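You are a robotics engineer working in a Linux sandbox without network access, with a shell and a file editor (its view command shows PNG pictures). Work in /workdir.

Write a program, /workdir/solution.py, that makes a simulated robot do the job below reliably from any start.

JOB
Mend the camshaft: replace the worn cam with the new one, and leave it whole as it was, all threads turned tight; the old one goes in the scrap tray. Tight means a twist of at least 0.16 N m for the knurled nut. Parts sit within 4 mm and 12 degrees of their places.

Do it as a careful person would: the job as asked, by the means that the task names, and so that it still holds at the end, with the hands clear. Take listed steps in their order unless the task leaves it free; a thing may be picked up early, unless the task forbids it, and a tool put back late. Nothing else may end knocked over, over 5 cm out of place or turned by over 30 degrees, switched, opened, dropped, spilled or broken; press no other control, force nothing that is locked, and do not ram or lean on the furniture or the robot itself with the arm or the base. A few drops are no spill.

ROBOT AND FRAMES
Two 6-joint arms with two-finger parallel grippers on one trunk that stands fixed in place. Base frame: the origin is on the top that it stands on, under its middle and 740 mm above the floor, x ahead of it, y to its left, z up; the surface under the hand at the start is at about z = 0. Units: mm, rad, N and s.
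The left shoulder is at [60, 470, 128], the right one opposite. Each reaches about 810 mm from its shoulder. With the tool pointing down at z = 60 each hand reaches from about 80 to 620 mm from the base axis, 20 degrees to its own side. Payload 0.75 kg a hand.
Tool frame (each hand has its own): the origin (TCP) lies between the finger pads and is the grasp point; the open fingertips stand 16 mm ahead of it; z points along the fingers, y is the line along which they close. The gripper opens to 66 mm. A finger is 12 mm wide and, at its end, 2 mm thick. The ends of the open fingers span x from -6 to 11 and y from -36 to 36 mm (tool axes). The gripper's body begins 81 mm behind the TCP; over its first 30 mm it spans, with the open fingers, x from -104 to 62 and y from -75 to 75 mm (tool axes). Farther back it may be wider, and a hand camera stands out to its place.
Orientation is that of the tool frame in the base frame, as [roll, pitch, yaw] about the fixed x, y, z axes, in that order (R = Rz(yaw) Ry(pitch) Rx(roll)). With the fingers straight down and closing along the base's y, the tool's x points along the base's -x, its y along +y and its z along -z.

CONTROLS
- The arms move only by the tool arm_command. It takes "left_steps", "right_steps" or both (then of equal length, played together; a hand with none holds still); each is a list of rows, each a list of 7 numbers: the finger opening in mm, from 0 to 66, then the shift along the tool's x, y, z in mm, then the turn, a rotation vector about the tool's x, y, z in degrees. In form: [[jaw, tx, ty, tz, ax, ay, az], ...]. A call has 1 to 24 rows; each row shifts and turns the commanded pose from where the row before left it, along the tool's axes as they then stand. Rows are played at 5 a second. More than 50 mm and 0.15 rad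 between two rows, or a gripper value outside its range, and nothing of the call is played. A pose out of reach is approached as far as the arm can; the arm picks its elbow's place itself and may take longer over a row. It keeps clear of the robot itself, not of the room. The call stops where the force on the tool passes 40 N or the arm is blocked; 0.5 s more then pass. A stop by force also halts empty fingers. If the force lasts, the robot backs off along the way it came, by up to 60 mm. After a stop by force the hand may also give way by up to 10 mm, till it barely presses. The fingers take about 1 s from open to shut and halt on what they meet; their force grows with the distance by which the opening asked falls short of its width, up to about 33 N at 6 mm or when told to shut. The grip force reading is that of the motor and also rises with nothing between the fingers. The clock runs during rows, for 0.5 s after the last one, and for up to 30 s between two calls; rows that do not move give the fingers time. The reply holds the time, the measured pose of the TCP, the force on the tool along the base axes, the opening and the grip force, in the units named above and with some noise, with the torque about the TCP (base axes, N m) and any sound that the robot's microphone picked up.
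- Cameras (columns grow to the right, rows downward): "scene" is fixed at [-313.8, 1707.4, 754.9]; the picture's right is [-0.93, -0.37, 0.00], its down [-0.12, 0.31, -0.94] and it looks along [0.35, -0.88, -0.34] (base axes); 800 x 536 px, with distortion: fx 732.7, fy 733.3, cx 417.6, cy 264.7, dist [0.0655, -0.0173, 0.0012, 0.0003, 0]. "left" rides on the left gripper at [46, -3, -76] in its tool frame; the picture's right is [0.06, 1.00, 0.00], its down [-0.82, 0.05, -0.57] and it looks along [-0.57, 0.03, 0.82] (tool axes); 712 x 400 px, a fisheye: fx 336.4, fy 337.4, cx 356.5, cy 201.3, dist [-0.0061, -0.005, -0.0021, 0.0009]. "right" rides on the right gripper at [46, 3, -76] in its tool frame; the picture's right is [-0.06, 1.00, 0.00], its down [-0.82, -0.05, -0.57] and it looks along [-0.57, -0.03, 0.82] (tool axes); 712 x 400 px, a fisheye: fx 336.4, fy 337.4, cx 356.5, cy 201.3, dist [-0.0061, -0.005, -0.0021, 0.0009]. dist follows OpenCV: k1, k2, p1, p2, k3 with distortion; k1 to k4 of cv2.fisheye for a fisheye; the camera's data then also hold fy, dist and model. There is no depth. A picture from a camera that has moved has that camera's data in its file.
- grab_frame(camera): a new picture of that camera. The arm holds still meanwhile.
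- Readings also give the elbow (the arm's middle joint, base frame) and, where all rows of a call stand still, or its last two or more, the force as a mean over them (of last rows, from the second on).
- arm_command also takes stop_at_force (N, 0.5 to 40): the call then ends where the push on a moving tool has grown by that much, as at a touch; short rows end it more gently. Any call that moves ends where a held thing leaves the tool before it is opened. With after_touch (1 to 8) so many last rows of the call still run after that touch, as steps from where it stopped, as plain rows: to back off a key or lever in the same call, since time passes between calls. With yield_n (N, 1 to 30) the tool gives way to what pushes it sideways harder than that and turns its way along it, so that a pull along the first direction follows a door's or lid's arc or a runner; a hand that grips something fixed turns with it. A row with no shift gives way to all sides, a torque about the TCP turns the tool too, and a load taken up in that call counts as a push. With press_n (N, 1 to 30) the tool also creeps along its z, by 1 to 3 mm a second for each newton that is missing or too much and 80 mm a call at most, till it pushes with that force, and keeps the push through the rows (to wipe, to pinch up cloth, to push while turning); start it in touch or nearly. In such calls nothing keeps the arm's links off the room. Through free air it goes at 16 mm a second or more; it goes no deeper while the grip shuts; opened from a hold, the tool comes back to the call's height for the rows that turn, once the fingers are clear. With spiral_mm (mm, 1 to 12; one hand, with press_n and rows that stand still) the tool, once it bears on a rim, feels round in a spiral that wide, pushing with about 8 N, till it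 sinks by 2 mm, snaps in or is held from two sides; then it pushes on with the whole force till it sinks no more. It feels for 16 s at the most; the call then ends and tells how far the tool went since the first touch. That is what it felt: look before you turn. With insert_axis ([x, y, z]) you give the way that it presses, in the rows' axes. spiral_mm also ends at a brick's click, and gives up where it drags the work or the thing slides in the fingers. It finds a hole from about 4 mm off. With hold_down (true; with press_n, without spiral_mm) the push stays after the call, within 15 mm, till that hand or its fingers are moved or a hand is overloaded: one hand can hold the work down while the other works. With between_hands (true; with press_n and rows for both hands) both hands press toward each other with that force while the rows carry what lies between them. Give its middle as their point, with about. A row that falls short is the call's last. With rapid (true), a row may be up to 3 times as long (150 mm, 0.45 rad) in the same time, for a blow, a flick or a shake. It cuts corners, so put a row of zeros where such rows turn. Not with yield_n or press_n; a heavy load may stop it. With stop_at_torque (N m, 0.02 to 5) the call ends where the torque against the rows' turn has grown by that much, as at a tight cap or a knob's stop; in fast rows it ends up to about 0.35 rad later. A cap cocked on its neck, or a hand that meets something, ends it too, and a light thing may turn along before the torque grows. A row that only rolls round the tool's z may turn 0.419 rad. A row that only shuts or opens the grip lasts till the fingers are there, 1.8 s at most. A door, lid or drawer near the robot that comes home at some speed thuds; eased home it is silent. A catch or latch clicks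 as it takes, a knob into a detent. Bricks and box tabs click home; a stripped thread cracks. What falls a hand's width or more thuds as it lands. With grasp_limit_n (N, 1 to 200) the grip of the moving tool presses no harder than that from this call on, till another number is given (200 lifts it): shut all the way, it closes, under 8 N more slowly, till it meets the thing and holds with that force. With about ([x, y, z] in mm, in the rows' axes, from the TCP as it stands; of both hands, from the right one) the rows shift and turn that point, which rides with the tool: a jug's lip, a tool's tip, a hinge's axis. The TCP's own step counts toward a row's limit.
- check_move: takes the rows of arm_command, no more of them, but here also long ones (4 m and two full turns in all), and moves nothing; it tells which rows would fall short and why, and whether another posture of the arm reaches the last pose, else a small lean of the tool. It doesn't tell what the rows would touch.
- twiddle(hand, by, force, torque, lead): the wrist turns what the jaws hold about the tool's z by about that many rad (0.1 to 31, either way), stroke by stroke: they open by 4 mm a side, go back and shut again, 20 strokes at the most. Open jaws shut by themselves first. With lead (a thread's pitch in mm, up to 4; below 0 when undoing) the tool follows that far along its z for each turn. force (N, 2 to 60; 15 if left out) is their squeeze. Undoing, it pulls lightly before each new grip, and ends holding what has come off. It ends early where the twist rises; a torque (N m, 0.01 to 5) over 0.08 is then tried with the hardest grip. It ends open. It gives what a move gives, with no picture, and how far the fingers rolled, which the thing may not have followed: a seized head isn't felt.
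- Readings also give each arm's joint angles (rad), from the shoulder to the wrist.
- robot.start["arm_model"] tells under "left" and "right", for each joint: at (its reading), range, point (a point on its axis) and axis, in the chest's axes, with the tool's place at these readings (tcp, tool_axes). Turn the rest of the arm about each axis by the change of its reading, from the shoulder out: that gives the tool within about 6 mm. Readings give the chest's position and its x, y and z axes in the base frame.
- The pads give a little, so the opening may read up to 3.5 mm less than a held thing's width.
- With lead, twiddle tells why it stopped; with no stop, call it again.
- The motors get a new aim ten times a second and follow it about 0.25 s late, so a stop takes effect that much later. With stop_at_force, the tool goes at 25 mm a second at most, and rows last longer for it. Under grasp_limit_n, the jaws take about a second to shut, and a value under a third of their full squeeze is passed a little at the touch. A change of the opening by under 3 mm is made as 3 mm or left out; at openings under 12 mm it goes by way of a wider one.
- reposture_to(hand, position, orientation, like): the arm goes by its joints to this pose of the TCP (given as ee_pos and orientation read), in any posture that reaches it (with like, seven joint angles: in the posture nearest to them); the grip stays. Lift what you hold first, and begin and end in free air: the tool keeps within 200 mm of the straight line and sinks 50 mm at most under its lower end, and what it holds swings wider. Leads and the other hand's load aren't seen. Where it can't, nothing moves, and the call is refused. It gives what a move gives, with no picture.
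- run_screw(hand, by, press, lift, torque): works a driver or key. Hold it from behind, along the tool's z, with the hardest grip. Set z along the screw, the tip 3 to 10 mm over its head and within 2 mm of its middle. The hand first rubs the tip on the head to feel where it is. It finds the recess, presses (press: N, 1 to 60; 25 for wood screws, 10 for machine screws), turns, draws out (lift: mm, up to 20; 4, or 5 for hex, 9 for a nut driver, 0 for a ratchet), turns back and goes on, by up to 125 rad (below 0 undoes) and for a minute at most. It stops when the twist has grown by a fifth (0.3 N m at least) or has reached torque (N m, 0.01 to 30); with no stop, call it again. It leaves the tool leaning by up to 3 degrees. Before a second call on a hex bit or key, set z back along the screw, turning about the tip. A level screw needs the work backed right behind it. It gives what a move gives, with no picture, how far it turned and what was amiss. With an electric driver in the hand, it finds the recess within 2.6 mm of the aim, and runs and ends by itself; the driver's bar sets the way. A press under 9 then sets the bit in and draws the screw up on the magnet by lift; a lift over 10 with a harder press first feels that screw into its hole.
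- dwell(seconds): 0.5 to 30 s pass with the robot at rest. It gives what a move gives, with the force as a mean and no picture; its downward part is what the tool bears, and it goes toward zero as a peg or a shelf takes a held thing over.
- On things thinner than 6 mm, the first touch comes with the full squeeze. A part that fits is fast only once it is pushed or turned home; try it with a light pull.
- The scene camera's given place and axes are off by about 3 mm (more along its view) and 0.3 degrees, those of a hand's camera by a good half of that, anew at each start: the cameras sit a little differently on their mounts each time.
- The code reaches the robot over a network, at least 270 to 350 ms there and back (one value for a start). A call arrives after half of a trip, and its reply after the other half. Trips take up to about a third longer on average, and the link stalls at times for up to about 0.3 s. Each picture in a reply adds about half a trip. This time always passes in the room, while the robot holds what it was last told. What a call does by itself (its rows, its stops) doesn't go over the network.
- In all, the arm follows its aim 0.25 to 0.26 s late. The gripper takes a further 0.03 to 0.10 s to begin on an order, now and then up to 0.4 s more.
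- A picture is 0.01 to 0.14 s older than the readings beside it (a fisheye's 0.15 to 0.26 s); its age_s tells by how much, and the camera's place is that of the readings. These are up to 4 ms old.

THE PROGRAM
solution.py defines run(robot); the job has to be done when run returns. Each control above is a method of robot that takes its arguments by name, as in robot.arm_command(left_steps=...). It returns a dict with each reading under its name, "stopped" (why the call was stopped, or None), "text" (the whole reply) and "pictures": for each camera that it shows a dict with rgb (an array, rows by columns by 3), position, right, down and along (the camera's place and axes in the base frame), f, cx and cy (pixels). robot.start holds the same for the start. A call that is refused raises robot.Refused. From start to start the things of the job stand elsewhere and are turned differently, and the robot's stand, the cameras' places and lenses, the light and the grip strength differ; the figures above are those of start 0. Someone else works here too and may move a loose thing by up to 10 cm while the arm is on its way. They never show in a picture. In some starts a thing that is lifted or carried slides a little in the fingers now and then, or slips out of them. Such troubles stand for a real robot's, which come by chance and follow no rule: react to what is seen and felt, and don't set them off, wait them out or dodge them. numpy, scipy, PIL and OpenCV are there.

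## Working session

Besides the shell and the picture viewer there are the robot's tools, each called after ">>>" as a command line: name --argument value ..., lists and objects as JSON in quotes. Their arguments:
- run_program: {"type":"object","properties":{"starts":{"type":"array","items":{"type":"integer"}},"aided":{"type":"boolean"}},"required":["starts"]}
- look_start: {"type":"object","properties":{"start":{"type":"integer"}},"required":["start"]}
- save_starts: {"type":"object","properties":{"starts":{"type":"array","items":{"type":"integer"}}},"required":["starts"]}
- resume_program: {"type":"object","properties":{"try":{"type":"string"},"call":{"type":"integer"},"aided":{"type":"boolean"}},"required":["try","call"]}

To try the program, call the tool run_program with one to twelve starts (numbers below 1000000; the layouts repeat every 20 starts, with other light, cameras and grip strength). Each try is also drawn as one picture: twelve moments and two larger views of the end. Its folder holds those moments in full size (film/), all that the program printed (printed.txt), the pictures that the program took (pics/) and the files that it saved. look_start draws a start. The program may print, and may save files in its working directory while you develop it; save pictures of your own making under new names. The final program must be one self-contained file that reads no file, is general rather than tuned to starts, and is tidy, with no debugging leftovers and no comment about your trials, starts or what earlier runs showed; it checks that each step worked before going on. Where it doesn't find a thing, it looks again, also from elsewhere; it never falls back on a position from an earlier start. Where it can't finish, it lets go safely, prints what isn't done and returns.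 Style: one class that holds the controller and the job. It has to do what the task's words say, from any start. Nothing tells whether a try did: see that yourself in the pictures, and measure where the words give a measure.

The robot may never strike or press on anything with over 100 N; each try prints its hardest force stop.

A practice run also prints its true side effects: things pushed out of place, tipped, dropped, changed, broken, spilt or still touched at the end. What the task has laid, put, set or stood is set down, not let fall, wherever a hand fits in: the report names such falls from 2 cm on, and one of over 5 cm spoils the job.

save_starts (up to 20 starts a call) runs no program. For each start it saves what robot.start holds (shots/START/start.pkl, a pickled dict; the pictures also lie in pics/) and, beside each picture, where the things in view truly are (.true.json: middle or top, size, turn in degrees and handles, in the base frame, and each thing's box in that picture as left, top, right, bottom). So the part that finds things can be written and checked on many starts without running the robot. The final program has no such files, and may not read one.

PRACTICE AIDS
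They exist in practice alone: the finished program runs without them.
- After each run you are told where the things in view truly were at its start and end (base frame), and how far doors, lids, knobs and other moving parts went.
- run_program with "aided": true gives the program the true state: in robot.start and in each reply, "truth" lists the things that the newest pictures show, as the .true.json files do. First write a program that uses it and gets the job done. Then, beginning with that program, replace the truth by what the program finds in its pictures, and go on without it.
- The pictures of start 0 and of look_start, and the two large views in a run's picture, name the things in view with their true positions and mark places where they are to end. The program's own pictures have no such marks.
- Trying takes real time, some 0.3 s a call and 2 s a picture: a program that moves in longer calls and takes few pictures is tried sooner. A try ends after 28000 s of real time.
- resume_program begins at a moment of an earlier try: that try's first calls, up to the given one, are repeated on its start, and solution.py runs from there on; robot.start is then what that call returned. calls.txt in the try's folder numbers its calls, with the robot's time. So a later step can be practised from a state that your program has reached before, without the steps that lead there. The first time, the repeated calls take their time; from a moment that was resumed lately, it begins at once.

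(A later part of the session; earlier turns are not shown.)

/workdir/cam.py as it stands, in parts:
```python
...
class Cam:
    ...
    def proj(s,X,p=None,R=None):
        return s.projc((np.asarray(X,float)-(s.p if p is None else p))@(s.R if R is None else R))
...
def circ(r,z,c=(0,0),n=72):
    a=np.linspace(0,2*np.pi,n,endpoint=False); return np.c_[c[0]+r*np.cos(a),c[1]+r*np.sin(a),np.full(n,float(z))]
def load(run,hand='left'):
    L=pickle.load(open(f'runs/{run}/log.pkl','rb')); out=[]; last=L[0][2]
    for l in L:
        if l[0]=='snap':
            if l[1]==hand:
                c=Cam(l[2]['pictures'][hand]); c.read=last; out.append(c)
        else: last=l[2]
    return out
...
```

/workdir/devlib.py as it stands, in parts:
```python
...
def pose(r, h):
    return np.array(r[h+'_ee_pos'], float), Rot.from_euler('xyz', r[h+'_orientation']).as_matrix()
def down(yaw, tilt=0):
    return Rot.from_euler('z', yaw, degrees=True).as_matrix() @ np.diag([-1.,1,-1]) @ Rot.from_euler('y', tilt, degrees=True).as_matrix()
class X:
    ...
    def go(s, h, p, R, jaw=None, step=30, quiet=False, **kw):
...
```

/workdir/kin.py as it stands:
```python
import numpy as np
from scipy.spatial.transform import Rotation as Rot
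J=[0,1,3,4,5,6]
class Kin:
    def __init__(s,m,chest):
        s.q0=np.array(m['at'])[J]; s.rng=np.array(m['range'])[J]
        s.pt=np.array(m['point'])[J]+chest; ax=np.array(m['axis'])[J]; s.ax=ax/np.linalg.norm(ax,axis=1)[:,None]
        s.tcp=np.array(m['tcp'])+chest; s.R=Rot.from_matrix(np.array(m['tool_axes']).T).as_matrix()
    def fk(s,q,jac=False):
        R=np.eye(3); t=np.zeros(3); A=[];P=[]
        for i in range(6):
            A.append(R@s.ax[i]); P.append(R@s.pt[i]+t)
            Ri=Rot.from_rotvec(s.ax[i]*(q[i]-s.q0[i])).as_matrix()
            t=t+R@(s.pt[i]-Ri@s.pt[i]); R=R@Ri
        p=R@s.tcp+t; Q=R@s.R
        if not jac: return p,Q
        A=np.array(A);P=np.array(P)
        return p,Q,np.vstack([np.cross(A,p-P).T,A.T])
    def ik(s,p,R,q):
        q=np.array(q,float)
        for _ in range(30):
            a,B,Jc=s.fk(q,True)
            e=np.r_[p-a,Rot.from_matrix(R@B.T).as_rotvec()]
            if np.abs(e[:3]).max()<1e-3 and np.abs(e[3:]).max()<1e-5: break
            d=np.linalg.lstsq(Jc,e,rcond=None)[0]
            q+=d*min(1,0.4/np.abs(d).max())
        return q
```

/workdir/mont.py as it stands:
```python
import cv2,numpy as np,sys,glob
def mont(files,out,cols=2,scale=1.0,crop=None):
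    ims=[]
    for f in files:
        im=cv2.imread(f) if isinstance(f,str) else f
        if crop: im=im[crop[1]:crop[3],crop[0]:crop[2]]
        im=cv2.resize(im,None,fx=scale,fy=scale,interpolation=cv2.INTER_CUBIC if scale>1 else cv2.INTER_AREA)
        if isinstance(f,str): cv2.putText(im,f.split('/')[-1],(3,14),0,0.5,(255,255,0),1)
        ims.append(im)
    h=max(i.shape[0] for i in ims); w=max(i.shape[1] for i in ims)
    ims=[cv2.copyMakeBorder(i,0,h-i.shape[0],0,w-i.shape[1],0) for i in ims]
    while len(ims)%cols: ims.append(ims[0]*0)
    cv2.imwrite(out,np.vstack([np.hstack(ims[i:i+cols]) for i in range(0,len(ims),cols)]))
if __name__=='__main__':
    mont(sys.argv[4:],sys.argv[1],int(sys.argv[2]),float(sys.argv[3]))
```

View /workdir/v/a.jpg

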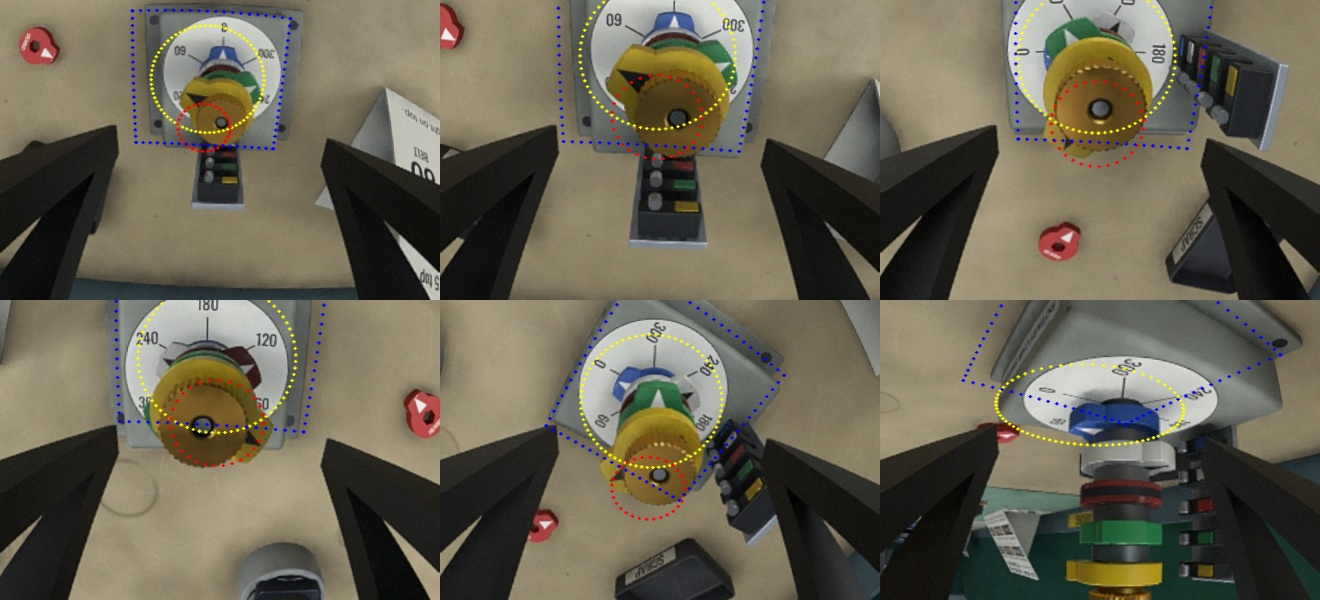

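```bash
cd /workdir; cat > ba1.py <<'EOF'
from cam import *
from scipy.optimize import least_squares
from scipy import ndimage as ni
from mont import mont
np.set_printoptions(precision=2,suppress=True,linewidth=200)
C=load('003_start0')[:26]; S=np.array([245,90,0.])
def samp(im,uv): return ni.map_coordinates(im,[uv[...,1],uv[...,0]],order=1,mode='nearest')
for c in C:
    f=c.rgb.astype(np.float32); c.lum=f.mean(2); c.mn=f.min(2); c.sat=(f.max(2)-c.mn)/(f.max(2)+5)
    c.p0=c.p.copy(); c.R0=c.R.copy()
def setpose(c,x):
    c.R=Rot.from_rotvec(np.radians(x[3:])).as_matrix()@c.R0; c.p=c.p0+x[:3]
def search(c,P,T,img,sign,rng,kind='edge',minv=5):
    uv=c.proj(P); t=c.proj(P+T*0.1)-uv; t/=np.linalg.norm(t,axis=1)[:,None]; n=np.c_[t[:,1],-t[:,0]]
    s=np.arange(-rng-2,rng+2.01,0.5)
    pr=np.mean([samp(img,uv[:,None]+n[:,None]*s[None,:,None]+k*t[:,None]) for k in (-1,0,1)],0)
    g=sign*(ni.gaussian_filter1d(pr,1.5,axis=1,order=1)*2 if kind=='edge' else ni.gaussian_filter1d(pr,1.5,axis=1,order=2)*4)
    g=g[:,3:-3]; s=s[3:-3]; k=g[:,1:-1].argmax(1)+1; i=np.arange(len(k))
    a,b,d=g[i,k-1],g[i,k],g[i,k+1]; off=s[k]+0.5*np.clip(0.5*(a-d)/(a-2*b+d-1e-9),-1,1)
    m=uv+n*off[:,None]
    ok=(b>minv)&(m[:,0]>3)&(m[:,0]<708)&(m[:,1]>2)&(m[:,1]<397)
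    return m,n,ok
def hidden(c,P,top=173,r=27):
    d=c.p-P; zs=np.linspace(60,top,24); ok=np.zeros(len(P),bool)
    for z in zs:
        t=(z-P[:,2])/d[:,2]; X=P+d*t[:,None]; ok|=(t>0)&(t<1)&(np.hypot(*(X-S)[:,:2].T)<r)
    return ok
def ring(r,z,c=(0,0),n=72):
    P=circ(r,z,c,n); d=P-[c[0],c[1],z]; return P+S,np.c_[-d[:,1],d[:,0],d[:,2]]/r
def seg(a,b,n):
    a=np.array(a,float);b=np.array(b,float); return np.linspace(a,b,n)+S,np.tile((b-a)/np.linalg.norm(b-a),(n,1))
def spokes(z):
    o=[seg([24*np.cos(a),24*np.sin(a),z],[34*np.cos(a),34*np.sin(a),z],6) for a in np.radians(np.arange(0,360,60))]
    return np.vstack([x[0] for x in o]),np.vstack([x[1] for x in o])
if __name__=='__main__':
  ims=[]
  for i,c in enumerate(C):
    # coarse: white mask + brass mask overlap
    f=c.rgb.astype(float); white=ni.gaussian_filter(((c.sat<0.13)&(c.mn>150)).astype(float),2)
    hsv=cv2.cvtColor(c.rgb,cv2.COLOR_RGB2HSV); brass=ni.gaussian_filter(((hsv[...,0]<22)&(hsv[...,0]>12)&(hsv[...,1]>130)&(hsv[...,2]>50)).astype(float),2)
    Pi=ring(53,50)[0]; Po=ring(60,50)[0]; v=~hidden(c,Pi)
    Ni=ring(15,173)[0]; No=ring(19.5,173)[0]
    best=(-1e9,)
    ui,uo,ni_,no=c.proj(Pi[v]),c.proj(Po[v]),c.proj(Ni),c.proj(No)
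    def sc(m,a,b,d):
        A=a+d;B=b+d; ok=(A[:,1]>0)&(B[:,1]>0); return ((samp(m,A)-samp(m,B))*ok).sum()
    G=[np.array([a,b]) for a in range(-40,41,2) for b in range(-40,41,2)]
    d1=max(G,key=lambda d:sc(white,ui,uo,d)); d2=max(G,key=lambda d:sc(brass,ni_,no,d))
    t1=c.proj(S+[0,0,50])+d1; t2=c.proj(S+[0,0,173])+d2
    side=c.p[2]<235
    def r0(x):
        setpose(c,x); return np.r_[c.proj(S+[0,0,50])-t1,(c.proj(S+[0,0,173])-t2)*(0 if side else 1),x[:3]/6,x[3:]/3]
    x=least_squares(r0,np.zeros(6)).x
    for rng in (8,5,3,2):
        setpose(c,x); M=[]
        P,T=ring(56,50,n=120); v=~hidden(c,P); P,T=P[v],T[v]
        m,n,ok=search(c,P,T,c.mn,1,rng); ok&=samp(c.mn,m+n*3)>130; ok&=samp(c.mn,m-n*4)>60; M.append((P[ok],m[ok],n[ok],1))
        P,T=spokes(50); v=~hidden(c,P,r=24); P,T=P[v],T[v]
        m,n,ok=search(c,P,T,c.mn,1,rng,'line'); ok&=(samp(c.mn,m+n*3)>110)&(samp(c.mn,m-n*3)>110); M.append((P[ok],m[ok],n[ok],1))
        def r1(x):
            setpose(c,x); return np.concatenate([((c.proj(P)-m)*n).sum(1)*w for P,m,n,w in M]+[(c.proj(S+[0,0,173])-t2)*(0 if side else 1),x[:3]/6,x[3:]/3])
        o=least_squares(r1,x,loss='soft_l1',f_scale=0.5); x=o.x
    setpose(c,x); c.x=x
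    print(i,x,[len(m[0]) for m in M],np.median(abs(o.fun)))
  pickle.dump([c.x for c in C],open('x1.pkl','wb'))
  def ortho(c,z,w=110,s=2.5):
    g=np.arange(-w,w,1/s); X,Y=np.meshgrid(g,-g); uv=c.proj(np.dstack([X,Y,X*0+z])+S).astype('float32')
    im=cv2.remap(c.rgb[...,::-1],uv[...,0],uv[...,1],cv2.INTER_CUBIC)
    for k in range(-100,101,20):
        for l in range(-100,101,20): cv2.circle(im,(int((k+w)*s),int((l+w)*s)),1,(0,0,255),-1)
    return im
  mont([ortho(C[0],5),ortho(C[18],5),ortho(C[9],5),ortho(C[0],50),ortho(C[18],50),ortho(C[9],50)],'v/a.jpg',3)
EOF
python3 ba1.py
```

```text
0 [ 8.57 -4.6  -9.13 -1.27 -0.21 -1.51] [85, 16] 0.12756678106338748
1 [ 9.07 -3.17 -6.43 -1.47  0.58 -1.89] [83, 16] 0.22818953012511603
2 [ 4.42 -2.56 -9.08 -1.38 -0.38 -1.97] [42, 14] 0.22351077506245431
3 [ 3.82 -7.05 -9.17 -0.31 -0.51 -2.05] [37, 12] 0.17132582635307547
4 [ 1.08 -9.19 -9.25  0.2  -1.25 -2.08] [37, 9] 0.09262092097133515
5 [ -2.42 -11.    -8.45   0.63  -2.03  -2.1 ] [36, 10] 0.0920007919291704
6 [-6.34 -9.47 -7.32  0.27 -2.95 -1.82] [35, 13] 0.07439584398363942
7 [-9.18 -7.74 -6.35 -0.14 -3.65 -2.09] [44, 9] 0.08166376358502869
8 [-9.28 -4.57 -5.65 -0.93 -3.7  -2.05] [51, 10] 0.07116842713593863
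9 [-4.74 -3.37 -7.79 -1.22 -2.73  0.15] [44, 0] 0.04913208748015087
10 [-5.29 -4.82 -9.66 -0.84 -2.55 -0.13] [45, 0] 0.06234873756573578
11 [ -4.    -4.67 -11.33  -0.86  -2.15  -0.29] [27, 0] 0.04514390954680976
12 [ -1.41  -3.39 -11.54  -1.09  -1.86  -0.12] [27, 0] 0.039828514513303756
13 [ -3.51  -3.22 -10.55  -1.2   -2.33   0.  ] [30, 0] 0.09294632604874256
14 [-2.84 -3.14 -9.85 -1.22 -2.39  0.14] [31, 0] 0.07784691759735575
15 [ 0.19  3.25 -6.87 -2.78 -1.41 -2.02] [54, 11] 0.0995351296820165
16 [ 3.44  0.69 -7.8  -2.23 -0.62 -1.96] [49, 12] 0.16297681382898394
17 [-0.07 -3.19 -9.77 -1.15 -1.39 -2.04] [22, 1] 0.06463797591664784
18 [  4.2  -14.68  -6.5    1.15  -0.68  -1.99] [82, 13] 0.20033450084985577
19 [-0.68 -7.65 -7.5  -0.61 -2.48 -2.38] [87, 17] 0.08266511297499288
20 [-2.76 -7.44 -5.77 -0.89 -2.91 -2.86] [86, 18] 0.05087633817549002
21 [-5.55 -8.12 -3.51 -0.76 -2.07 -3.58] [86, 20] 0.05359920754178277
22 [-5.26 -8.69 -3.32 -0.98 -2.42 -3.32] [87, 21] 0.06161413539150999
23 [-2.33 -7.68 -5.17 -0.75 -3.02 -2.8 ] [51, 16] 0.05081088709718669
24 [-0.79 -2.13 -0.4  -1.89  0.76 -2.84] [13, 0] 0.1319335732337612
25 [  2.52  -6.64 -10.65  -0.52  -1.08  -1.62] [42, 13] 0.0928299562935538
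```

View /workdir/v/a.jpg

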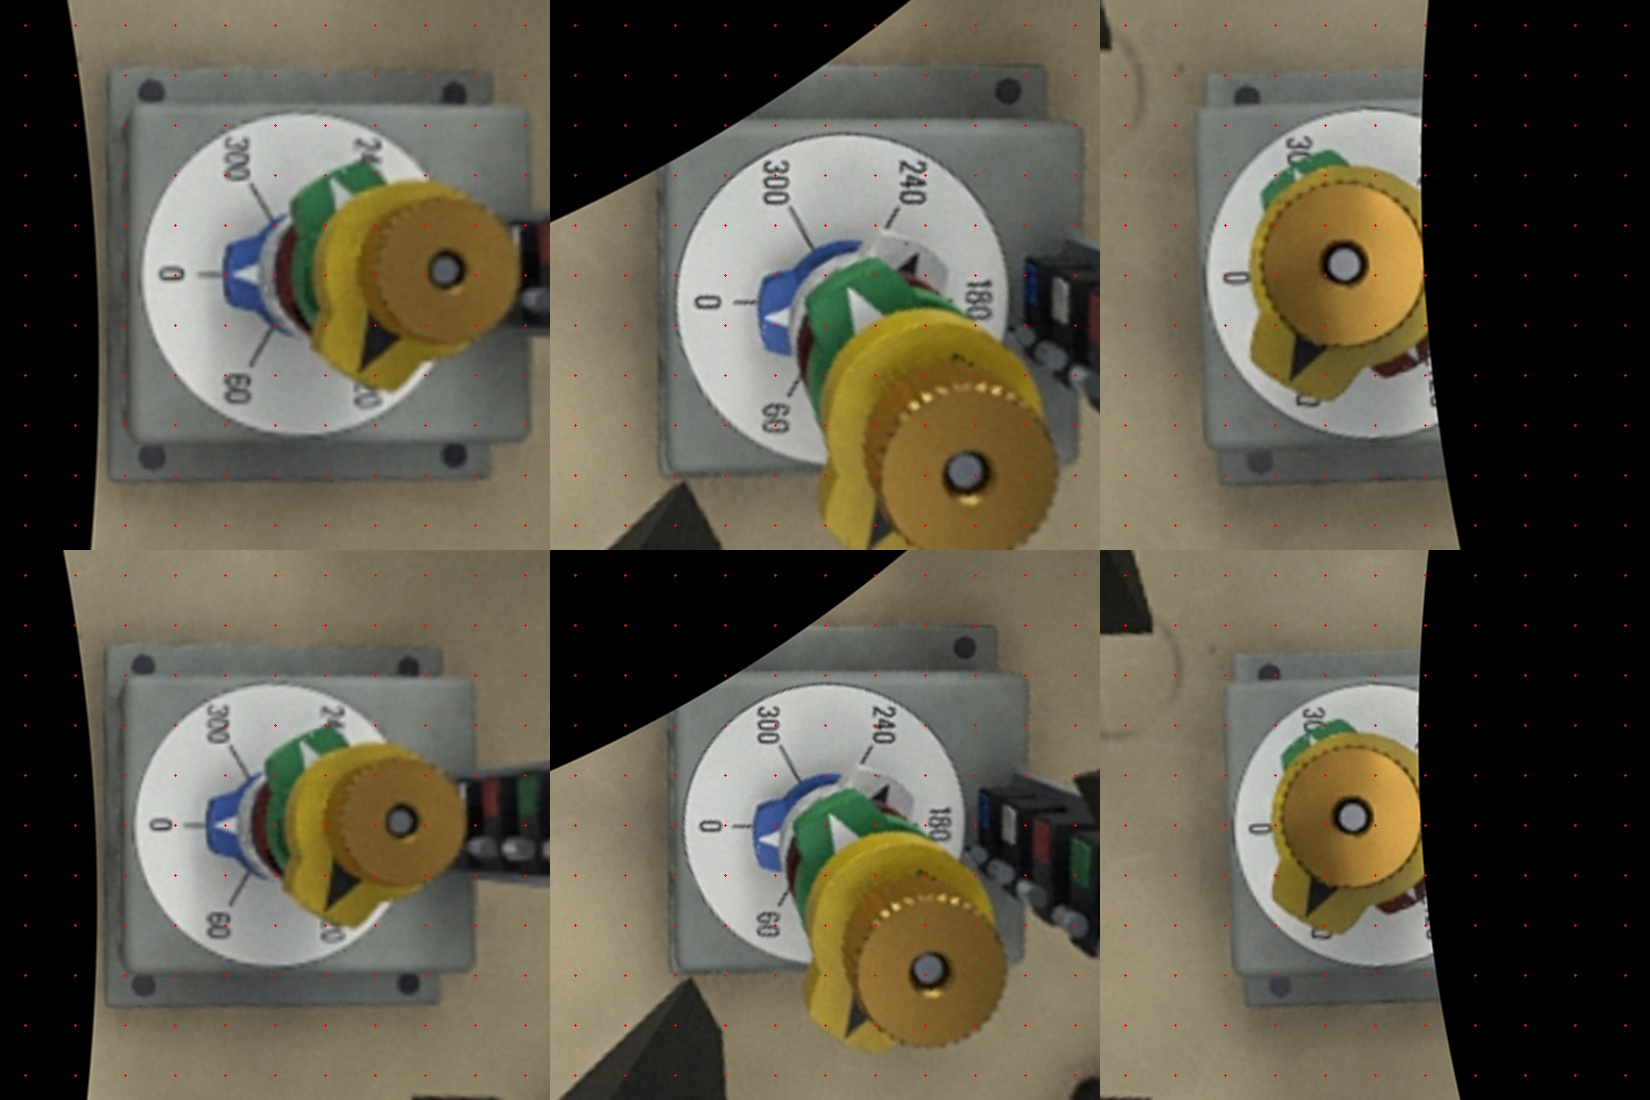

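```bash
cd /workdir; cat > t.py <<'EOF'
from ba1 import *
for c,x in zip(C,pickle.load(open('x1.pkl','rb'))): setpose(c,x)
def ortho(c,z,x0=30,x1=110,w=40,s=5):
    X,Y=np.meshgrid(np.arange(x0,x1,1/s),-np.arange(-w,w,1/s)); uv=c.proj(np.dstack([X,Y,X*0+z])+S).astype('float32')
    im=cv2.remap(c.rgb[...,::-1],uv[...,0],uv[...,1],cv2.INTER_CUBIC); im=(255*(im/255.)**0.7).astype('uint8')
    for k in range(x0,x1,10):
        for l in range(-w,w,10): cv2.circle(im,(int((k-x0)*s),int((l+w)*s)),1+(l==0 and k%50==0),(0,0,255),-1)
    return im
mont([ortho(C[i],z) for z in (155,163) for i in (0,2,5,6)],'v/a.jpg',4)
EOF
python3 t.py
```

```text
(no output)
```

View /workdir/v/a.jpg

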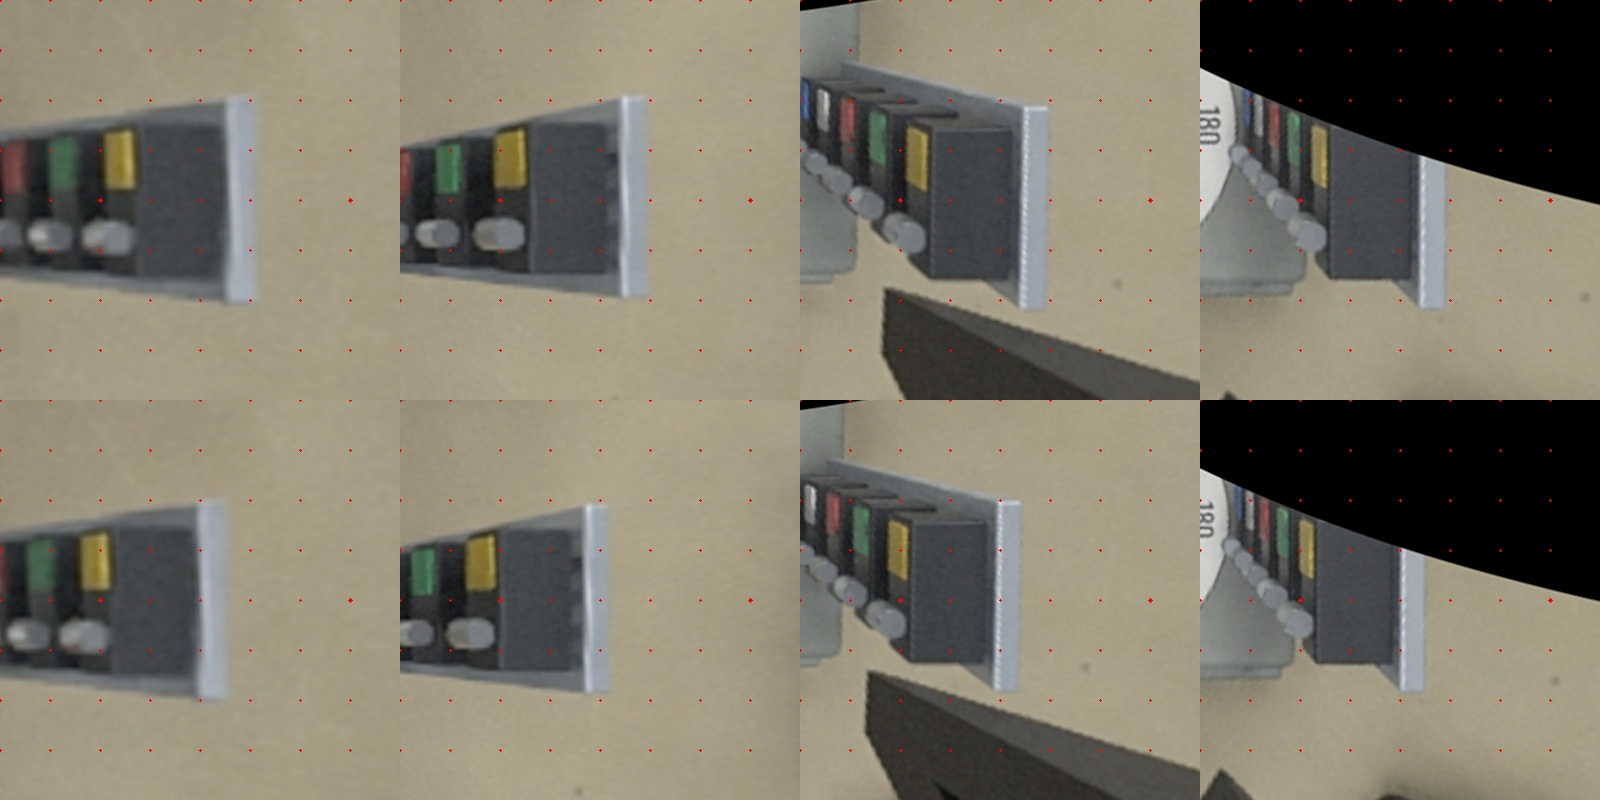

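```bash
cd /workdir; cat > ba2.py <<'EOF'
from ba1 import *
from scipy.sparse import lil_matrix
X=np.array(pickle.load(open('x1.pkl','rb')))
names='Rd zd sx1 sx2 sy sz sr px1 py pz rs zs rc yz0 yz1 fy fx0 fx1 fz'.split()
th0=np.array([56,50,-50,72,73,6,5,80,20,156,3.2,171,23,143,154,85,-68,87,5.])
def model(th):
    t=dict(zip(names,th)); F={}
    F['dial']=ring(t['Rd'],t['zd'],n=120); F['spoke']=spokes(t['zd'])
    for k,(a,b) in enumerate([(t['sx1'],t['sy']),(t['sx1'],-t['sy']),(t['sx2'],t['sy']),(t['sx2'],-t['sy'])]): F['screw%d'%k]=ring(t['sr'],t['sz'],(a,b),12)
    F['plate']=seg([t['px1'],-17,t['pz']],[t['px1'],17,t['pz']],12)
    F['plateL']=seg([79,t['py'],t['pz']],[76,t['py'],t['pz']],3); F['plateR']=seg([76,-t['py'],t['pz']],[79,-t['py'],t['pz']],3)
    F['stud']=ring(t['rs'],t['zs'],n=16)
    F['ytop']=ring(t['rc'],t['yz1'],n=60); F['ybot']=ring(t['rc'],t['yz0'],n=60); F['bbot']=ring(t['rc'],60,n=60); F['gbot']=ring(t['rc'],122.4,n=60)
    F['fl0']=seg([80,t['fy'],t['fz']],[-60,t['fy'],t['fz']],20); F['fl1']=seg([-60,-t['fy'],t['fz']],[80,-t['fy'],t['fz']],20)
    return F
def boxhit(c,P,lo,hi):
    d=c.p-P; a=(S+lo-P)/d; b=(S+hi-P)/d; t0=np.minimum(a,b).max(1); t1=np.maximum(a,b).min(1); return (t1>np.maximum(t0,0.005))&(t0<1)
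for c in C:
    f=c.rgb.astype(np.float32); c.warm=(f[...,0]-f[...,2])/(f.sum(2)+20)*300; c.blue=f[...,2]; c.fing=ni.binary_dilation(ni.binary_opening(c.lum<48,iterations=4),iterations=5)
    c.yel=(np.minimum(f[...,0],f[...,1])-f[...,2])
def measure(c,F,rng):
    M=[]
    for k,(P,T) in F.items():
        v=np.ones(len(P),bool); out=np.c_[T[:,1],-T[:,0],T[:,2]*0]; toc=c.p-P; toc/=np.linalg.norm(toc,axis=1)[:,None]; face=(out*toc).sum(1)
        ang=np.degrees(np.arctan2(out[:,1],out[:,0]))
        if k=='dial': m,n,ok=search(c,P,T,c.mn,1,rng); ok&=(samp(c.mn,m+n*3)>130)&(samp(c.mn,m-n*4)>60); v=~hidden(c,P)&~boxhit(c,P,[49,-21,40],[81,21,157])
        elif k=='spoke': m,n,ok=search(c,P,T,c.mn,1,rng,'line'); ok&=(samp(c.mn,m+n*3)>110)&(samp(c.mn,m-n*3)>110); v=~hidden(c,P,r=24)
        elif k.startswith('screw'): m,n,ok=search(c,P,T,c.lum,-1,min(rng,2.5),minv=3); v=~boxhit(c,P,[-62,-64,6],[82,64,50])&~hidden(c,P)&~boxhit(c,P,[49,-21,40],[81,21,157]); v&=v.all()
        elif k.startswith('plate'): m,n,ok=search(c,P,T,c.warm,-1,rng,minv=3); v=~hidden(c,P)&(face<0.1)
        elif k=='stud': m,n,ok=search(c,P,T,c.blue,1,min(rng,2.5)); v&=toc[:,2]>0.8
        elif k=='ytop': m,n,ok=search(c,P,T,c.yel,1,rng); d=c.p-P; Q=P+d*((173-P[:,2])/d[:,2])[:,None]; v=(face<-0.03)&(abs((ang+120+180)%360-180)>50)&(np.hypot(*(Q-S)[:,:2].T)>19)&(toc[:,2]>0.3)
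        elif k=='ybot': m,n,ok=search(c,P,T,c.yel,1,rng); v=(face>0.05)&(abs((ang+120+180)%360-180)>50)&(toc[:,2]>0.05)
        elif k=='bbot': m,n,ok=search(c,P,T,c.warm,-1,rng); v=(face>0.1)&(abs((ang)%360-180)>50)&(abs((ang-60+180)%360-180)>50)&(abs((ang-120+180)%360-180)>40)
        elif k.startswith('fl'): m,n,ok=search(c,P,T,c.warm,-1,rng,minv=3); v=~boxhit(c,P,[-62,-64,6],[82,64,50])&~hidden(c,P)&(face<0.05)
        else: continue
        ok&=v&(samp(c.fing.astype(float),m)<0.1)
        if ok.any(): M.append((k,np.where(ok)[0],m[ok],n[ok]))
    return M
th=th0.copy(); sig=np.array([5,5,5,5,5,3,2,5,3,5,1,.2,.1,.1,.1,5,5,5,.1])
for rng in (4,3,2,2):
    F=model(th); MM=[]
    for c,x in zip(C,X): setpose(c,x); MM.append(measure(c,F,rng))
    def res(v,parts=False):
        t=v[:len(th)]; F=model(t); o=[]
        for i,(c,M) in enumerate(zip(C,MM)):
            x=v[len(th)+6*i:][:6]; setpose(c,x)
            o.append(np.concatenate([((c.proj(F[k][0][j])-m)*n).sum(1) for k,j,m,n in M]+[x[:3]/40,x[3:]/20]))
        return o if parts else np.concatenate(o+[(t-th0)/sig*0.3])
    v=np.r_[th,X.ravel()]; o=res(v,True); N=sum(map(len,o))+len(th); sp=lil_matrix((N,len(v))); sp[:,:len(th)]=1; k=0
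    for i,r in enumerate(o): sp[k:k+len(r),len(th)+6*i:len(th)+6*i+6]=1; k+=len(r)
    from scipy.optimize._numdiff import approx_derivative,group_columns
    grp=group_columns(sp)
    for it in range(8):
        r=res(v); Jm=approx_derivative(res,v,method='2-point',abs_step=1e-4,sparsity=(sp,grp)).toarray(); w=1/(1+(r/0.4)**2); w[-len(th):]=1
        v=v-np.linalg.solve(Jm.T@(Jm*w[:,None]),Jm.T@(w*r))
    th=v[:len(th)]; X=v[len(th):].reshape(-1,6); print(dict(zip(names,th.round(2).tolist())))
cov=np.linalg.inv(Jm.T@(Jm*w[:,None]))*0.3**2; sd=np.sqrt(np.diag(cov)); print(sd[:len(th)])
F=model(th); st={}
for i,(c,M) in enumerate(zip(C,MM)):
    setpose(c,X[i]); print(i,X[i],sd[len(th)+6*i:][:6])
    for k,j,m,n in M: st.setdefault(k,[]).extend(((c.proj(F[k][0][j])-m)*n).sum(1))
for k,r in st.items(): print(k,len(r),np.median(r).round(2),np.median(np.abs(r)).round(2))
pickle.dump([(c.p,c.R,c.p0,c.R0,c.read,cov[len(th)+6*i:,len(th)+6*i:][:6,:6]) for i,c in enumerate(C)],open('x2.pkl','wb'))
EOF
time python3 ba2.py
```

```text
{'Rd': 58.03, 'zd': 51.01, 'sx1': -50.0, 'sx2': 75.25, 'sy': 74.74, 'sz': 7.29, 'sr': 5.58, 'px1': 83.78, 'py': 21.59, 'pz': 157.63, 'rs': 3.0, 'zs': 171.61, 'rc': 22.91, 'yz0': 143.05, 'yz1': 153.8, 'fy': 85.04, 'fx0': -68.0, 'fx1': 87.0, 'fz': 5.0}
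{'Rd': 58.69, 'zd': 50.52, 'sx1': -51.08, 'sx2': 72.0, 'sy': 74.83, 'sz': 6.19, 'sr': 5.27, 'px1': 84.89, 'py': 21.95, 'pz': 157.99, 'rs': 3.06, 'zs': 171.44, 'rc': 23.11, 'yz0': 142.84, 'yz1': 153.99, 'fy': 85.69, 'fx0': -68.0, 'fx1': 87.0, 'fz': 5.03}
{'Rd': 58.77, 'zd': 50.38, 'sx1': -51.18, 'sx2': 72.0, 'sy': 74.91, 'sz': 6.2, 'sr': 5.38, 'px1': 85.01, 'py': 21.85, 'pz': 158.01, 'rs': 3.08, 'zs': 171.49, 'rc': 23.14, 'yz0': 142.83, 'yz1': 153.97, 'fy': 85.75, 'fx0': -68.0, 'fx1': 87.0, 'fz': 5.04}
{'Rd': 58.73, 'zd': 50.46, 'sx1': -51.29, 'sx2': 67.71, 'sy': 74.94, 'sz': 5.66, 'sr': 5.39, 'px1': 84.96, 'py': 21.79, 'pz': 158.02, 'rs': 3.08, 'zs': 171.48, 'rc': 23.12, 'yz0': 142.83, 'yz1': 153.97, 'fy': 85.73, 'fx0': -68.0, 'fx1': 87.0, 'fz': 5.03}
[0.11 0.18 0.72 1.22 0.44 2.9  0.14 0.2  0.06 0.16 0.01 0.1  0.06 0.09 0.09 0.11 5.   5.   0.1 ]
0 [-6.46 -4.41  2.96 -1.31 -2.19 -1.51] [0.34 0.2  0.5  0.03 0.05 0.06]
1 [-6.77 -4.43  1.69 -1.22 -2.28 -2.04] [0.25 0.12 0.34 0.02 0.04 0.05]
2 [-6.35 -4.27  1.2  -1.   -2.42 -2.13] [0.18 0.09 0.34 0.02 0.04 0.05]
3 [-5.85 -3.49  1.13 -0.96 -2.4  -2.21] [0.17 0.1  0.33 0.02 0.04 0.07]
4 [-5.04 -3.25  1.34 -0.82 -2.44 -2.23] [0.15 0.15 0.34 0.03 0.03 0.08]
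5 [-4.47 -3.26  2.35 -0.79 -2.47 -2.06] [0.11 0.17 0.33 0.04 0.02 0.08]
6 [-3.78 -3.41  3.64 -0.81 -2.54 -2.01] [0.12 0.15 0.33 0.03 0.03 0.09]
7 [-3.18 -3.87  4.56 -0.87 -2.58 -1.99] [0.16 0.12 0.35 0.02 0.04 0.09]
8 [-3.22 -4.85  5.35 -0.92 -2.73 -2.01] [0.18 0.1  0.35 0.02 0.04 0.08]
9 [-3.02 -4.84  5.57 -1.09 -2.45 -1.54] [0.12 0.1  0.44 0.02 0.03 0.14]
10 [-4.38 -3.24  4.29 -1.09 -2.43 -1.69] [0.13 0.12 0.5  0.03 0.03 0.11]
11 [-6.09 -3.37  2.13 -1.   -2.47 -1.75] [0.16 0.13 0.46 0.03 0.04 0.07]
12 [-6.17 -4.57  1.8  -0.88 -2.53 -1.84] [0.18 0.1  0.44 0.02 0.05 0.07]
13 [-5.78 -5.35  2.66 -0.88 -2.49 -1.67] [0.18 0.11 0.44 0.02 0.05 0.06]
14 [-5.01 -6.07  3.64 -0.91 -2.54 -1.7 ] [0.14 0.13 0.44 0.03 0.04 0.06]
15 [-5.75 -5.67  3.19 -1.12 -2.48 -2.11] [0.14 0.19 0.34 0.03 0.03 0.08]
16 [-6.07 -5.27  2.1  -1.09 -2.4  -2.05] [0.17 0.14 0.32 0.02 0.03 0.06]
17 [-6.24 -4.41  1.27 -0.89 -2.53 -2.23] [0.16 0.07 0.35 0.02 0.06 0.06]
18 [-4.82 -2.75  1.79 -0.84 -2.38 -2.29] [0.2  0.24 0.34 0.03 0.03 0.09]
19 [-5.03 -0.85  1.53 -0.87 -2.69 -2.44] [0.42 0.4  0.31 0.06 0.06 0.13]
20 [-7.23 -0.66  1.14 -0.88 -2.94 -2.85] [0.41 0.37 0.24 0.06 0.07 0.12]
21 [-10.47  -0.67   0.71  -0.78  -2.13  -3.58] [0.43 0.39 0.25 0.05 0.06 0.13]
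22 [-10.18  -1.32   0.98  -0.98  -2.46  -3.23] [0.42 0.39 0.24 0.05 0.06 0.13]
23 [-7.19 -0.25  1.22 -0.83 -3.19 -2.77] [0.5  0.44 0.28 0.08 0.08 0.14]
24 [-9.36 -1.54  1.46 -0.05 -1.56 -4.96] [6.76 9.42 0.9  0.18 0.39 3.62]
25 [-6.13 -3.39  1.85 -0.98 -2.44 -1.87] [0.2  0.13 0.43 0.02 0.04 0.06]
dial 1372 -0.0 0.07
spoke 234 0.0 0.08
plate 167 0.0 0.1
plateL 36 0.05 0.83
plateR 44 -0.28 0.48
stud 303 0.0 0.08
ytop 252 -0.03 0.21
ybot 217 0.01 0.18
fl0 210 0.17 0.23
fl1 241 -0.15 0.21
bbot 10 -0.33 0.33
screw2 1 0.03 0.03
screw0 8 -0.01 0.07
real	0m6.105s
user	0m9.297s
sys	0m0.288s
```

```bash
cd /workdir; cat > t.py <<'EOF'
from cam import *
from kin import *
from devlib import pose
from scipy.optimize import least_squares
np.set_printoptions(precision=2,suppress=True,linewidth=200)
D=pickle.load(open('x2.pkl','rb')); st=pickle.load(open('shots/0/start.pkl','rb'))
K=Kin(st['arm_model']['left'],np.array([0,0,128.]))
rows=[]
for i,(p,R,p0,R0,rd,cov) in enumerate(D):
    if i==24: continue
    a,B=pose(rd,'left'); q=K.ik(a,B,np.array(rd['left_joint angles'])[J])
    rows.append((i,p,R,p0,R0,a,B,q))
print(np.array([B.T@(p0-a) for i,p,R,p0,R0,a,B,q in rows]).mean(0),np.array([B.T@(p0-a) for i,p,R,p0,R0,a,B,q in rows]).std(0))
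def res(x,sel,mode):
    o=[]
    for i,p,R,p0,R0,a,B,q in rows:
        if i not in sel: continue
        if mode=='joint': a1,B1=K.fk(q+np.radians(x[:6])); a1=a1+x[12:15]
        else: a1=a+x[12:15]; B1=Rot.from_rotvec(np.radians(x[:3])).as_matrix()@B
        pc=a1+B1@(B.T@(p0-a)+x[6:9]); Rc=B1@Rot.from_rotvec(np.radians(x[9:12])).as_matrix()@B.T@R0
        o.append(np.r_[p-pc,np.degrees(Rot.from_matrix(R@Rc.T).as_rotvec())])
    return np.array(o)
for mode in ('joint','const'):
  sel=list(range(19))+[25]
  x=least_squares(lambda x:np.r_[(res(x,sel,mode)/[.5,.5,.5,.1,.1,.2]).ravel(),x[:6]/3,x[6:9]/2,x[9:12]/.3,x[12:]/10],np.zeros(15)).x
  print(mode,x); r=res(x,range(26),mode)
  if mode=='joint':
    for a,b in zip(rows,r): print(a[0],b,a[7])
  print(res(x,sel,mode).std(0))
EOF
python3 t.py
```

```text
[ 46.6   -2.7  -76.84] [0.28 0.36 0.11]
joint [ 0.83 -0.21  0.19 -1.84 -1.96 -1.21  1.51 -1.42 -0.29  0.04  0.11  0.04 -4.13 -0.73  2.67]
0 [ 0.01  0.17  1.26 -0.06  0.06  0.04] [ 1.2   0.2   1.07 -0.    1.88  1.2 ]
1 [-0.33 -0.18  0.09 -0.04  0.05 -0.02] [1.18 0.2  1.33 0.   1.63 1.18]
2 [-0.07  0.05 -0.43  0.    0.01 -0.07] [ 1.12  0.22  1.33 -0.    1.59  1.12]
3 [ 0.05  0.06 -0.3  -0.    0.01 -0.13] [ 1.12  0.21  1.34 -0.    1.58  0.6 ]
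4 [ 0.16 -0.2  -0.48  0.07 -0.01 -0.15] [ 1.12  0.22  1.34 -0.    1.58  0.07]
5 [-0.1  -0.28 -0.38  0.07  0.01  0.04] [ 1.12  0.22  1.35 -0.01  1.58 -0.45]
6 [-0.15 -0.07 -0.24  0.04 -0.    0.09] [ 1.12  0.22  1.35 -0.    1.58 -0.97]
7 [-0.01  0.18 -0.45  0.01  0.02  0.11] [ 1.12  0.22  1.35 -0.01  1.58 -1.5 ]
8 [-0.1   0.03 -0.4   0.   -0.09  0.09] [ 1.12  0.22  1.35 -0.    1.58 -2.02]
9 [ 0.28 -0.28  0.02  0.02  0.08  0.32] [ 1.19  0.2   1.23 -0.    1.73 -1.95]
10 [ 0.04  0.03  0.48 -0.07  0.02  0.02] [ 1.18  0.3   1.05 -0.    1.79 -0.93]
11 [-0.16  0.1   0.17 -0.09 -0.08 -0.09] [ 1.12  0.35  0.98 -0.    1.82  0.06]
12 [ 0.13  0.18  0.22  0.   -0.1  -0.09] [ 1.06  0.31  1.07 -0.    1.78  1.05]
13 [ 0.12  0.04  0.42  0.02 -0.01  0.14] [ 1.05  0.24  1.17 -0.    1.75  1.57]
14 [ 0.19 -0.19  0.42  0.03 -0.01  0.14] [ 1.05  0.19  1.23 -0.    1.73  2.1 ]
15 [ 0.01  0.16 -0.35 -0.04  0.03 -0.02] [ 1.12  0.2   1.36 -0.    1.57  2.16]
16 [ 0.14 -0.14 -0.26 -0.02  0.06  0.05] [ 1.12  0.21  1.36 -0.    1.57  1.65]
17 [-0.06 -0.02 -0.33  0.02 -0.08 -0.16] [ 1.08  0.24  1.31 -0.    1.59  1.08]
18 [-0.04  0.02  0.15  0.08  0.04 -0.21] [ 1.12  0.09  1.46 -0.    1.6   0.08]
19 [-1.39  1.67 -0.57 -0.03 -0.05 -0.07] [ 1.15 -0.23  1.94 -0.03  1.19  0.11]
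20 [-2.63  2.44 -1.99 -0.1  -0.2   0.01] [ 1.18 -0.38  2.34 -0.15  0.59  0.24]
21 [-2.88  2.83 -2.54 -0.09 -0.07  0.14] [ 1.2  -0.4   2.59 -0.61  0.21  0.71]
22 [-3.42  2.27 -2.46 -0.21 -0.11  0.24] [ 1.17 -0.4   2.59 -0.42  0.18  0.48]
23 [-2.17  2.88 -2.25 -0.14 -0.29 -0.  ] [ 1.17 -0.48  2.44 -0.17  0.42  0.22]
25 [-0.11  0.32  0.4  -0.02 -0.05 -0.09] [ 1.12  0.23  1.16 -0.01  1.75  0.56]
[0.14 0.16 0.44 0.04 0.05 0.12]
const [-0.98 -2.49 -1.86 -0.    0.    0.    1.47 -1.41 -0.33  0.03  0.08  0.09 -1.39 -5.97  3.42]
[0.33 0.17 0.42 0.13 0.09 0.23]
```

```bash
cd /workdir; cat devlib.py kin.py > solution.py; cat >> solution.py <<'EOF'
def run(robot):
    np.set_printoptions(precision=1,suppress=True,linewidth=200)
    x = X(robot); h='left'
    K=Kin(robot.start['arm_model'][h],np.array([0,0,128.]))
    def meas(r): 
        return K.ik(*pose(r,h),np.array(r[h+'_joint angles'])[J])
    def show(tag,r,qc):
        q=meas(r); print(tag,r['time'],'dq',(q-qc)*1000,'rel',(q-q0)*1000,'e',pose(r,h)[0]-K.fk(qc)[0],'F',np.array(r.get(h+'_mean force',r[h+'_contact_force'])))
    x.go(h,[245,90,260],down(-40)); x.go(h,[245,90,215],down(-40))
    q0=K.ik(*x.cmd[h],meas(x.last))
    show('go',x.last,q0)
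    for d in (0.5,0.5,1,1,2,4,8):
        show('dwell',robot.dwell(seconds=d),q0)
    for j,st in ((0,2),(1,5),(2,6),(3,3),(4,3),(5,4)):
        qc=q0.copy()
        for d in [-1]*8+[1]*12+[-1]*4:
            qc[j]+=d*st/1000
            x.go(h,*K.fk(qc),quiet=True); show('j%d %+d'%(j,round((qc-q0)[j]*1000)),x.last,qc)
    for p in ([245,90,260],[245,90,215],[247,90,215],[245,90,215]):
        r=robot.reposture_to(hand=h,position=p,orientation=[float(a) for a in Rot.from_matrix(down(-40)).as_euler('xyz')]); 
        show('rep',r,K.ik(np.array(p,float),down(-40),q0))
    print(r['text'])
EOF
```

```text
(no output)
```

>>> run_program --starts '[0]' --aided true

```text
start 0: the program ran to its end; ended at 240 s after 157 calls; force stops 0; side effects: none; picture: runs/004_start0/film.png
truly, at the start (base frame, mm): blue cam middle [241.0, 90.0, 65.0], turned -90.0 degrees; cam spacer middle [245.0, 90.0, 76.0], turned -90.0 degrees; white cam middle [247.0, 93.0, 86.0], turned 150.0 degrees; cam spacer middle [245.0, 90.0, 97.0], turned -90.0 degrees; new cam middle [215.0, -130.0, 6.0], turned 144.0 degrees; green cam middle [243.0, 93.0, 128.0], turned -150.0 degrees; cam spacer middle [245.0, 90.0, 138.0], turned -90.0 degrees; yellow cam middle [243.0, 87.0, 149.0], turned -30.0 degrees; knurled nut middle [245.0, 90.0, 165.0], turned -90.0 degrees; worn cam middle [247.0, 87.0, 107.0], turned 30.0 degrees; scrap tray top [415.0, -130.0, 4.0], turned -110.0 degrees; cam switch housing middle [257.0, 90.0, 85.0], turned -90.0 degrees; timing chart middle [410.0, 460.0, 133.0], turned -108.0 degrees
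truly, at the end (base frame, mm): blue cam middle [241.0, 90.0, 65.0], turned -90.0 degrees; cam spacer middle [245.0, 90.0, 76.0], turned -90.0 degrees; white cam middle [247.0, 93.0, 86.0], turned 150.0 degrees; cam spacer middle [245.0, 90.0, 97.0], turned -90.0 degrees; new cam middle [215.0, -130.0, 6.0], turned 144.0 degrees; green cam middle [243.0, 93.0, 128.0], turned -150.0 degrees; cam spacer middle [245.0, 90.0, 138.0], turned -90.0 degrees; yellow cam middle [243.0, 87.0, 149.0], turned -30.0 degrees; knurled nut middle [245.0, 90.0, 165.0], turned -90.0 degrees; worn cam middle [247.0, 87.0, 107.0], turned 30.0 degrees; scrap tray top [415.0, -130.0, 4.0], turned -110.0 degrees; cam switch housing middle [257.0, 90.0, 85.0], turned -90.0 degrees; scrap tray middle [415.0, -130.0, 18.0], turned -110.0 degrees; timing chart middle [410.0, 460.0, 133.0], turned -108.0 degrees
3 -4.3  6.2 -2.9] rel [  1.7   5.2  -7.3  -4.3   6.2 -10.9] e [ 0.4 -0.5  0. ] F [-1.3  3.  -1.4]
j5 -4 222.2 dq [ 1.8  5.5 -8.1 -4.3  6.7 -6.8] rel [  1.8   5.5  -8.1  -4.3   6.7 -10.8] e [ 0.4 -0.6  0.1] F [-1.2  2.5 -1.1]
j5 +0 223.6 dq [ 1.7  5.2 -7.3 -4.3  6.2 -5.9] rel [ 1.7  5.2 -7.3 -4.3  6.2 -5.9] e [ 0.4 -0.5  0. ] F [ 0.8 -0.9  0.5]
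j5 +4 225.0 dq [ 1.7  5.2 -7.3 -4.3  6.2 -3.9] rel [ 1.7  5.2 -7.3 -4.3  6.2  0.1] e [ 0.4 -0.5  0. ] F [ 0.6 -0.8  0.6]
j5 +8 226.4 dq [ 1.1  4.5 -1.  -3.3 -2.  -5.4] rel [ 1.1  4.5 -1.  -3.3 -2.   2.6] e [ 0.6 -0.8 -1.6] F [ 2.5 -5.2  2.9]
j5 +12 227.8 dq [ 0.5  4.3 -0.8 -2.5 -0.3 -8. ] rel [ 0.5  4.3 -0.8 -2.5 -0.3  4. ] e [ 0.5 -0.4 -1.6] F [-0.6  0.7 -0.9]
j5 +16 229.3 dq [ 0.3  4.2 -0.5 -2.6  4.1 -5.3] rel [ 0.3  4.2 -0.5 -2.6  4.1 10.7] e [ 0.2  0.5 -1.6] F [-0.6  1.4 -0.8]
j5 +12 230.8 dq [ 0.3  4.2 -0.5 -2.6  4.1 -1.3] rel [ 0.3  4.2 -0.5 -2.6  4.1 10.7] e [ 0.2  0.5 -1.6] F [ 0.4 -1.9  0.5]
j5 +8 232.3 dq [ 0.8  4.  -0.6 -3.4  2.6  3.2] rel [ 0.8  4.  -0.6 -3.4  2.6 11.2] e [ 0.3  0.2 -1.5] F [-0.1  0.3  0.2]
j5 +4 233.7 dq [ 0.7  4.2 -0.9 -2.4  0.   2.2] rel [ 0.7  4.2 -0.9 -2.4  0.   6.2] e [ 0.4 -0.4 -1.5] F [ 1.3 -2.6  1.2]
j5 +0 235.2 dq [ 0.7  4.2 -1.3 -2.4  0.4  6.2] rel [ 0.7  4.2 -1.3 -2.4  0.4  6.2] e [ 0.4 -0.4 -1.4] F [-0.4  0.5 -0.7]
rep 236.4 dq [ 0.7  2.9 18.3 -2.2 -4.9 -1.1] rel [   0.7   20.  -157.    -2.2  153.3   -1.1] e [-0.5  1.3 -6.6] F [-3.5  8.2 -4.9]
rep 237.7 dq [ 0.1 19.9  1.3 -2.1  2.7 -1.5] rel [ 0.1 19.9  1.3 -2.1  2.7 -1.5] e [ 0.7 -0.6 -8.8] F [ 3.5 -5.7  2.7]
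rep 238.7 dq [ 4.4 15.9  8.6 -2.1 -0.6  2.8] rel [ 0.1 19.1  4.1 -2.1  0.7 -1.5] e [-1.4 -0.4 -9.3] F [ 2.3 -5.   2.8]
rep 239.7 dq [ 0.1 19.1  4.1 -2.1  0.7 -1.5] rel [ 0.1 19.1  4.1 -2.1  0.7 -1.5] e [ 0.6 -0.4 -9.3] F [ 2.7 -4.9  2.1]
time: 239.7
left_ee_pos: [245.6, 89.6, 205.7]
left_orientation: [3.13, -0.021, 2.442]
left_contact_force: [2.7, -4.9, 2.1]
left_torque: [0.12, 0.07, 0.01]
left_width: 66.0
left_finger_force: 0.0
left_joint angles: [1.119, 0.237, 0.0, 1.335, -0.002, 1.595, 0.417]
left_elbow: [116.2, 355.2, 406.2]
right_ee_pos: [301.0, -469.8, 324.8]
right_orientation: [-3.14, -0.014, 3.138]
right_contact_force: [-0.4, -0.2, -0.3]
right_torque: [0.03, -0.02, 0.0]
right_width: 66.0
right_finger_force: 0.0
right_joint angles: [0.003, -0.332, 0.0, 1.585, -0.002, 1.902, 0.003]
right_elbow: [19.1, -470.0, 431.0]
chest position: [-0.1, 0.2, 127.9]
chest axes: [[1.0, 0.0, 0.0], [0.0, 1.0, 0.0], [0.0, 0.0, 1.0]]
```

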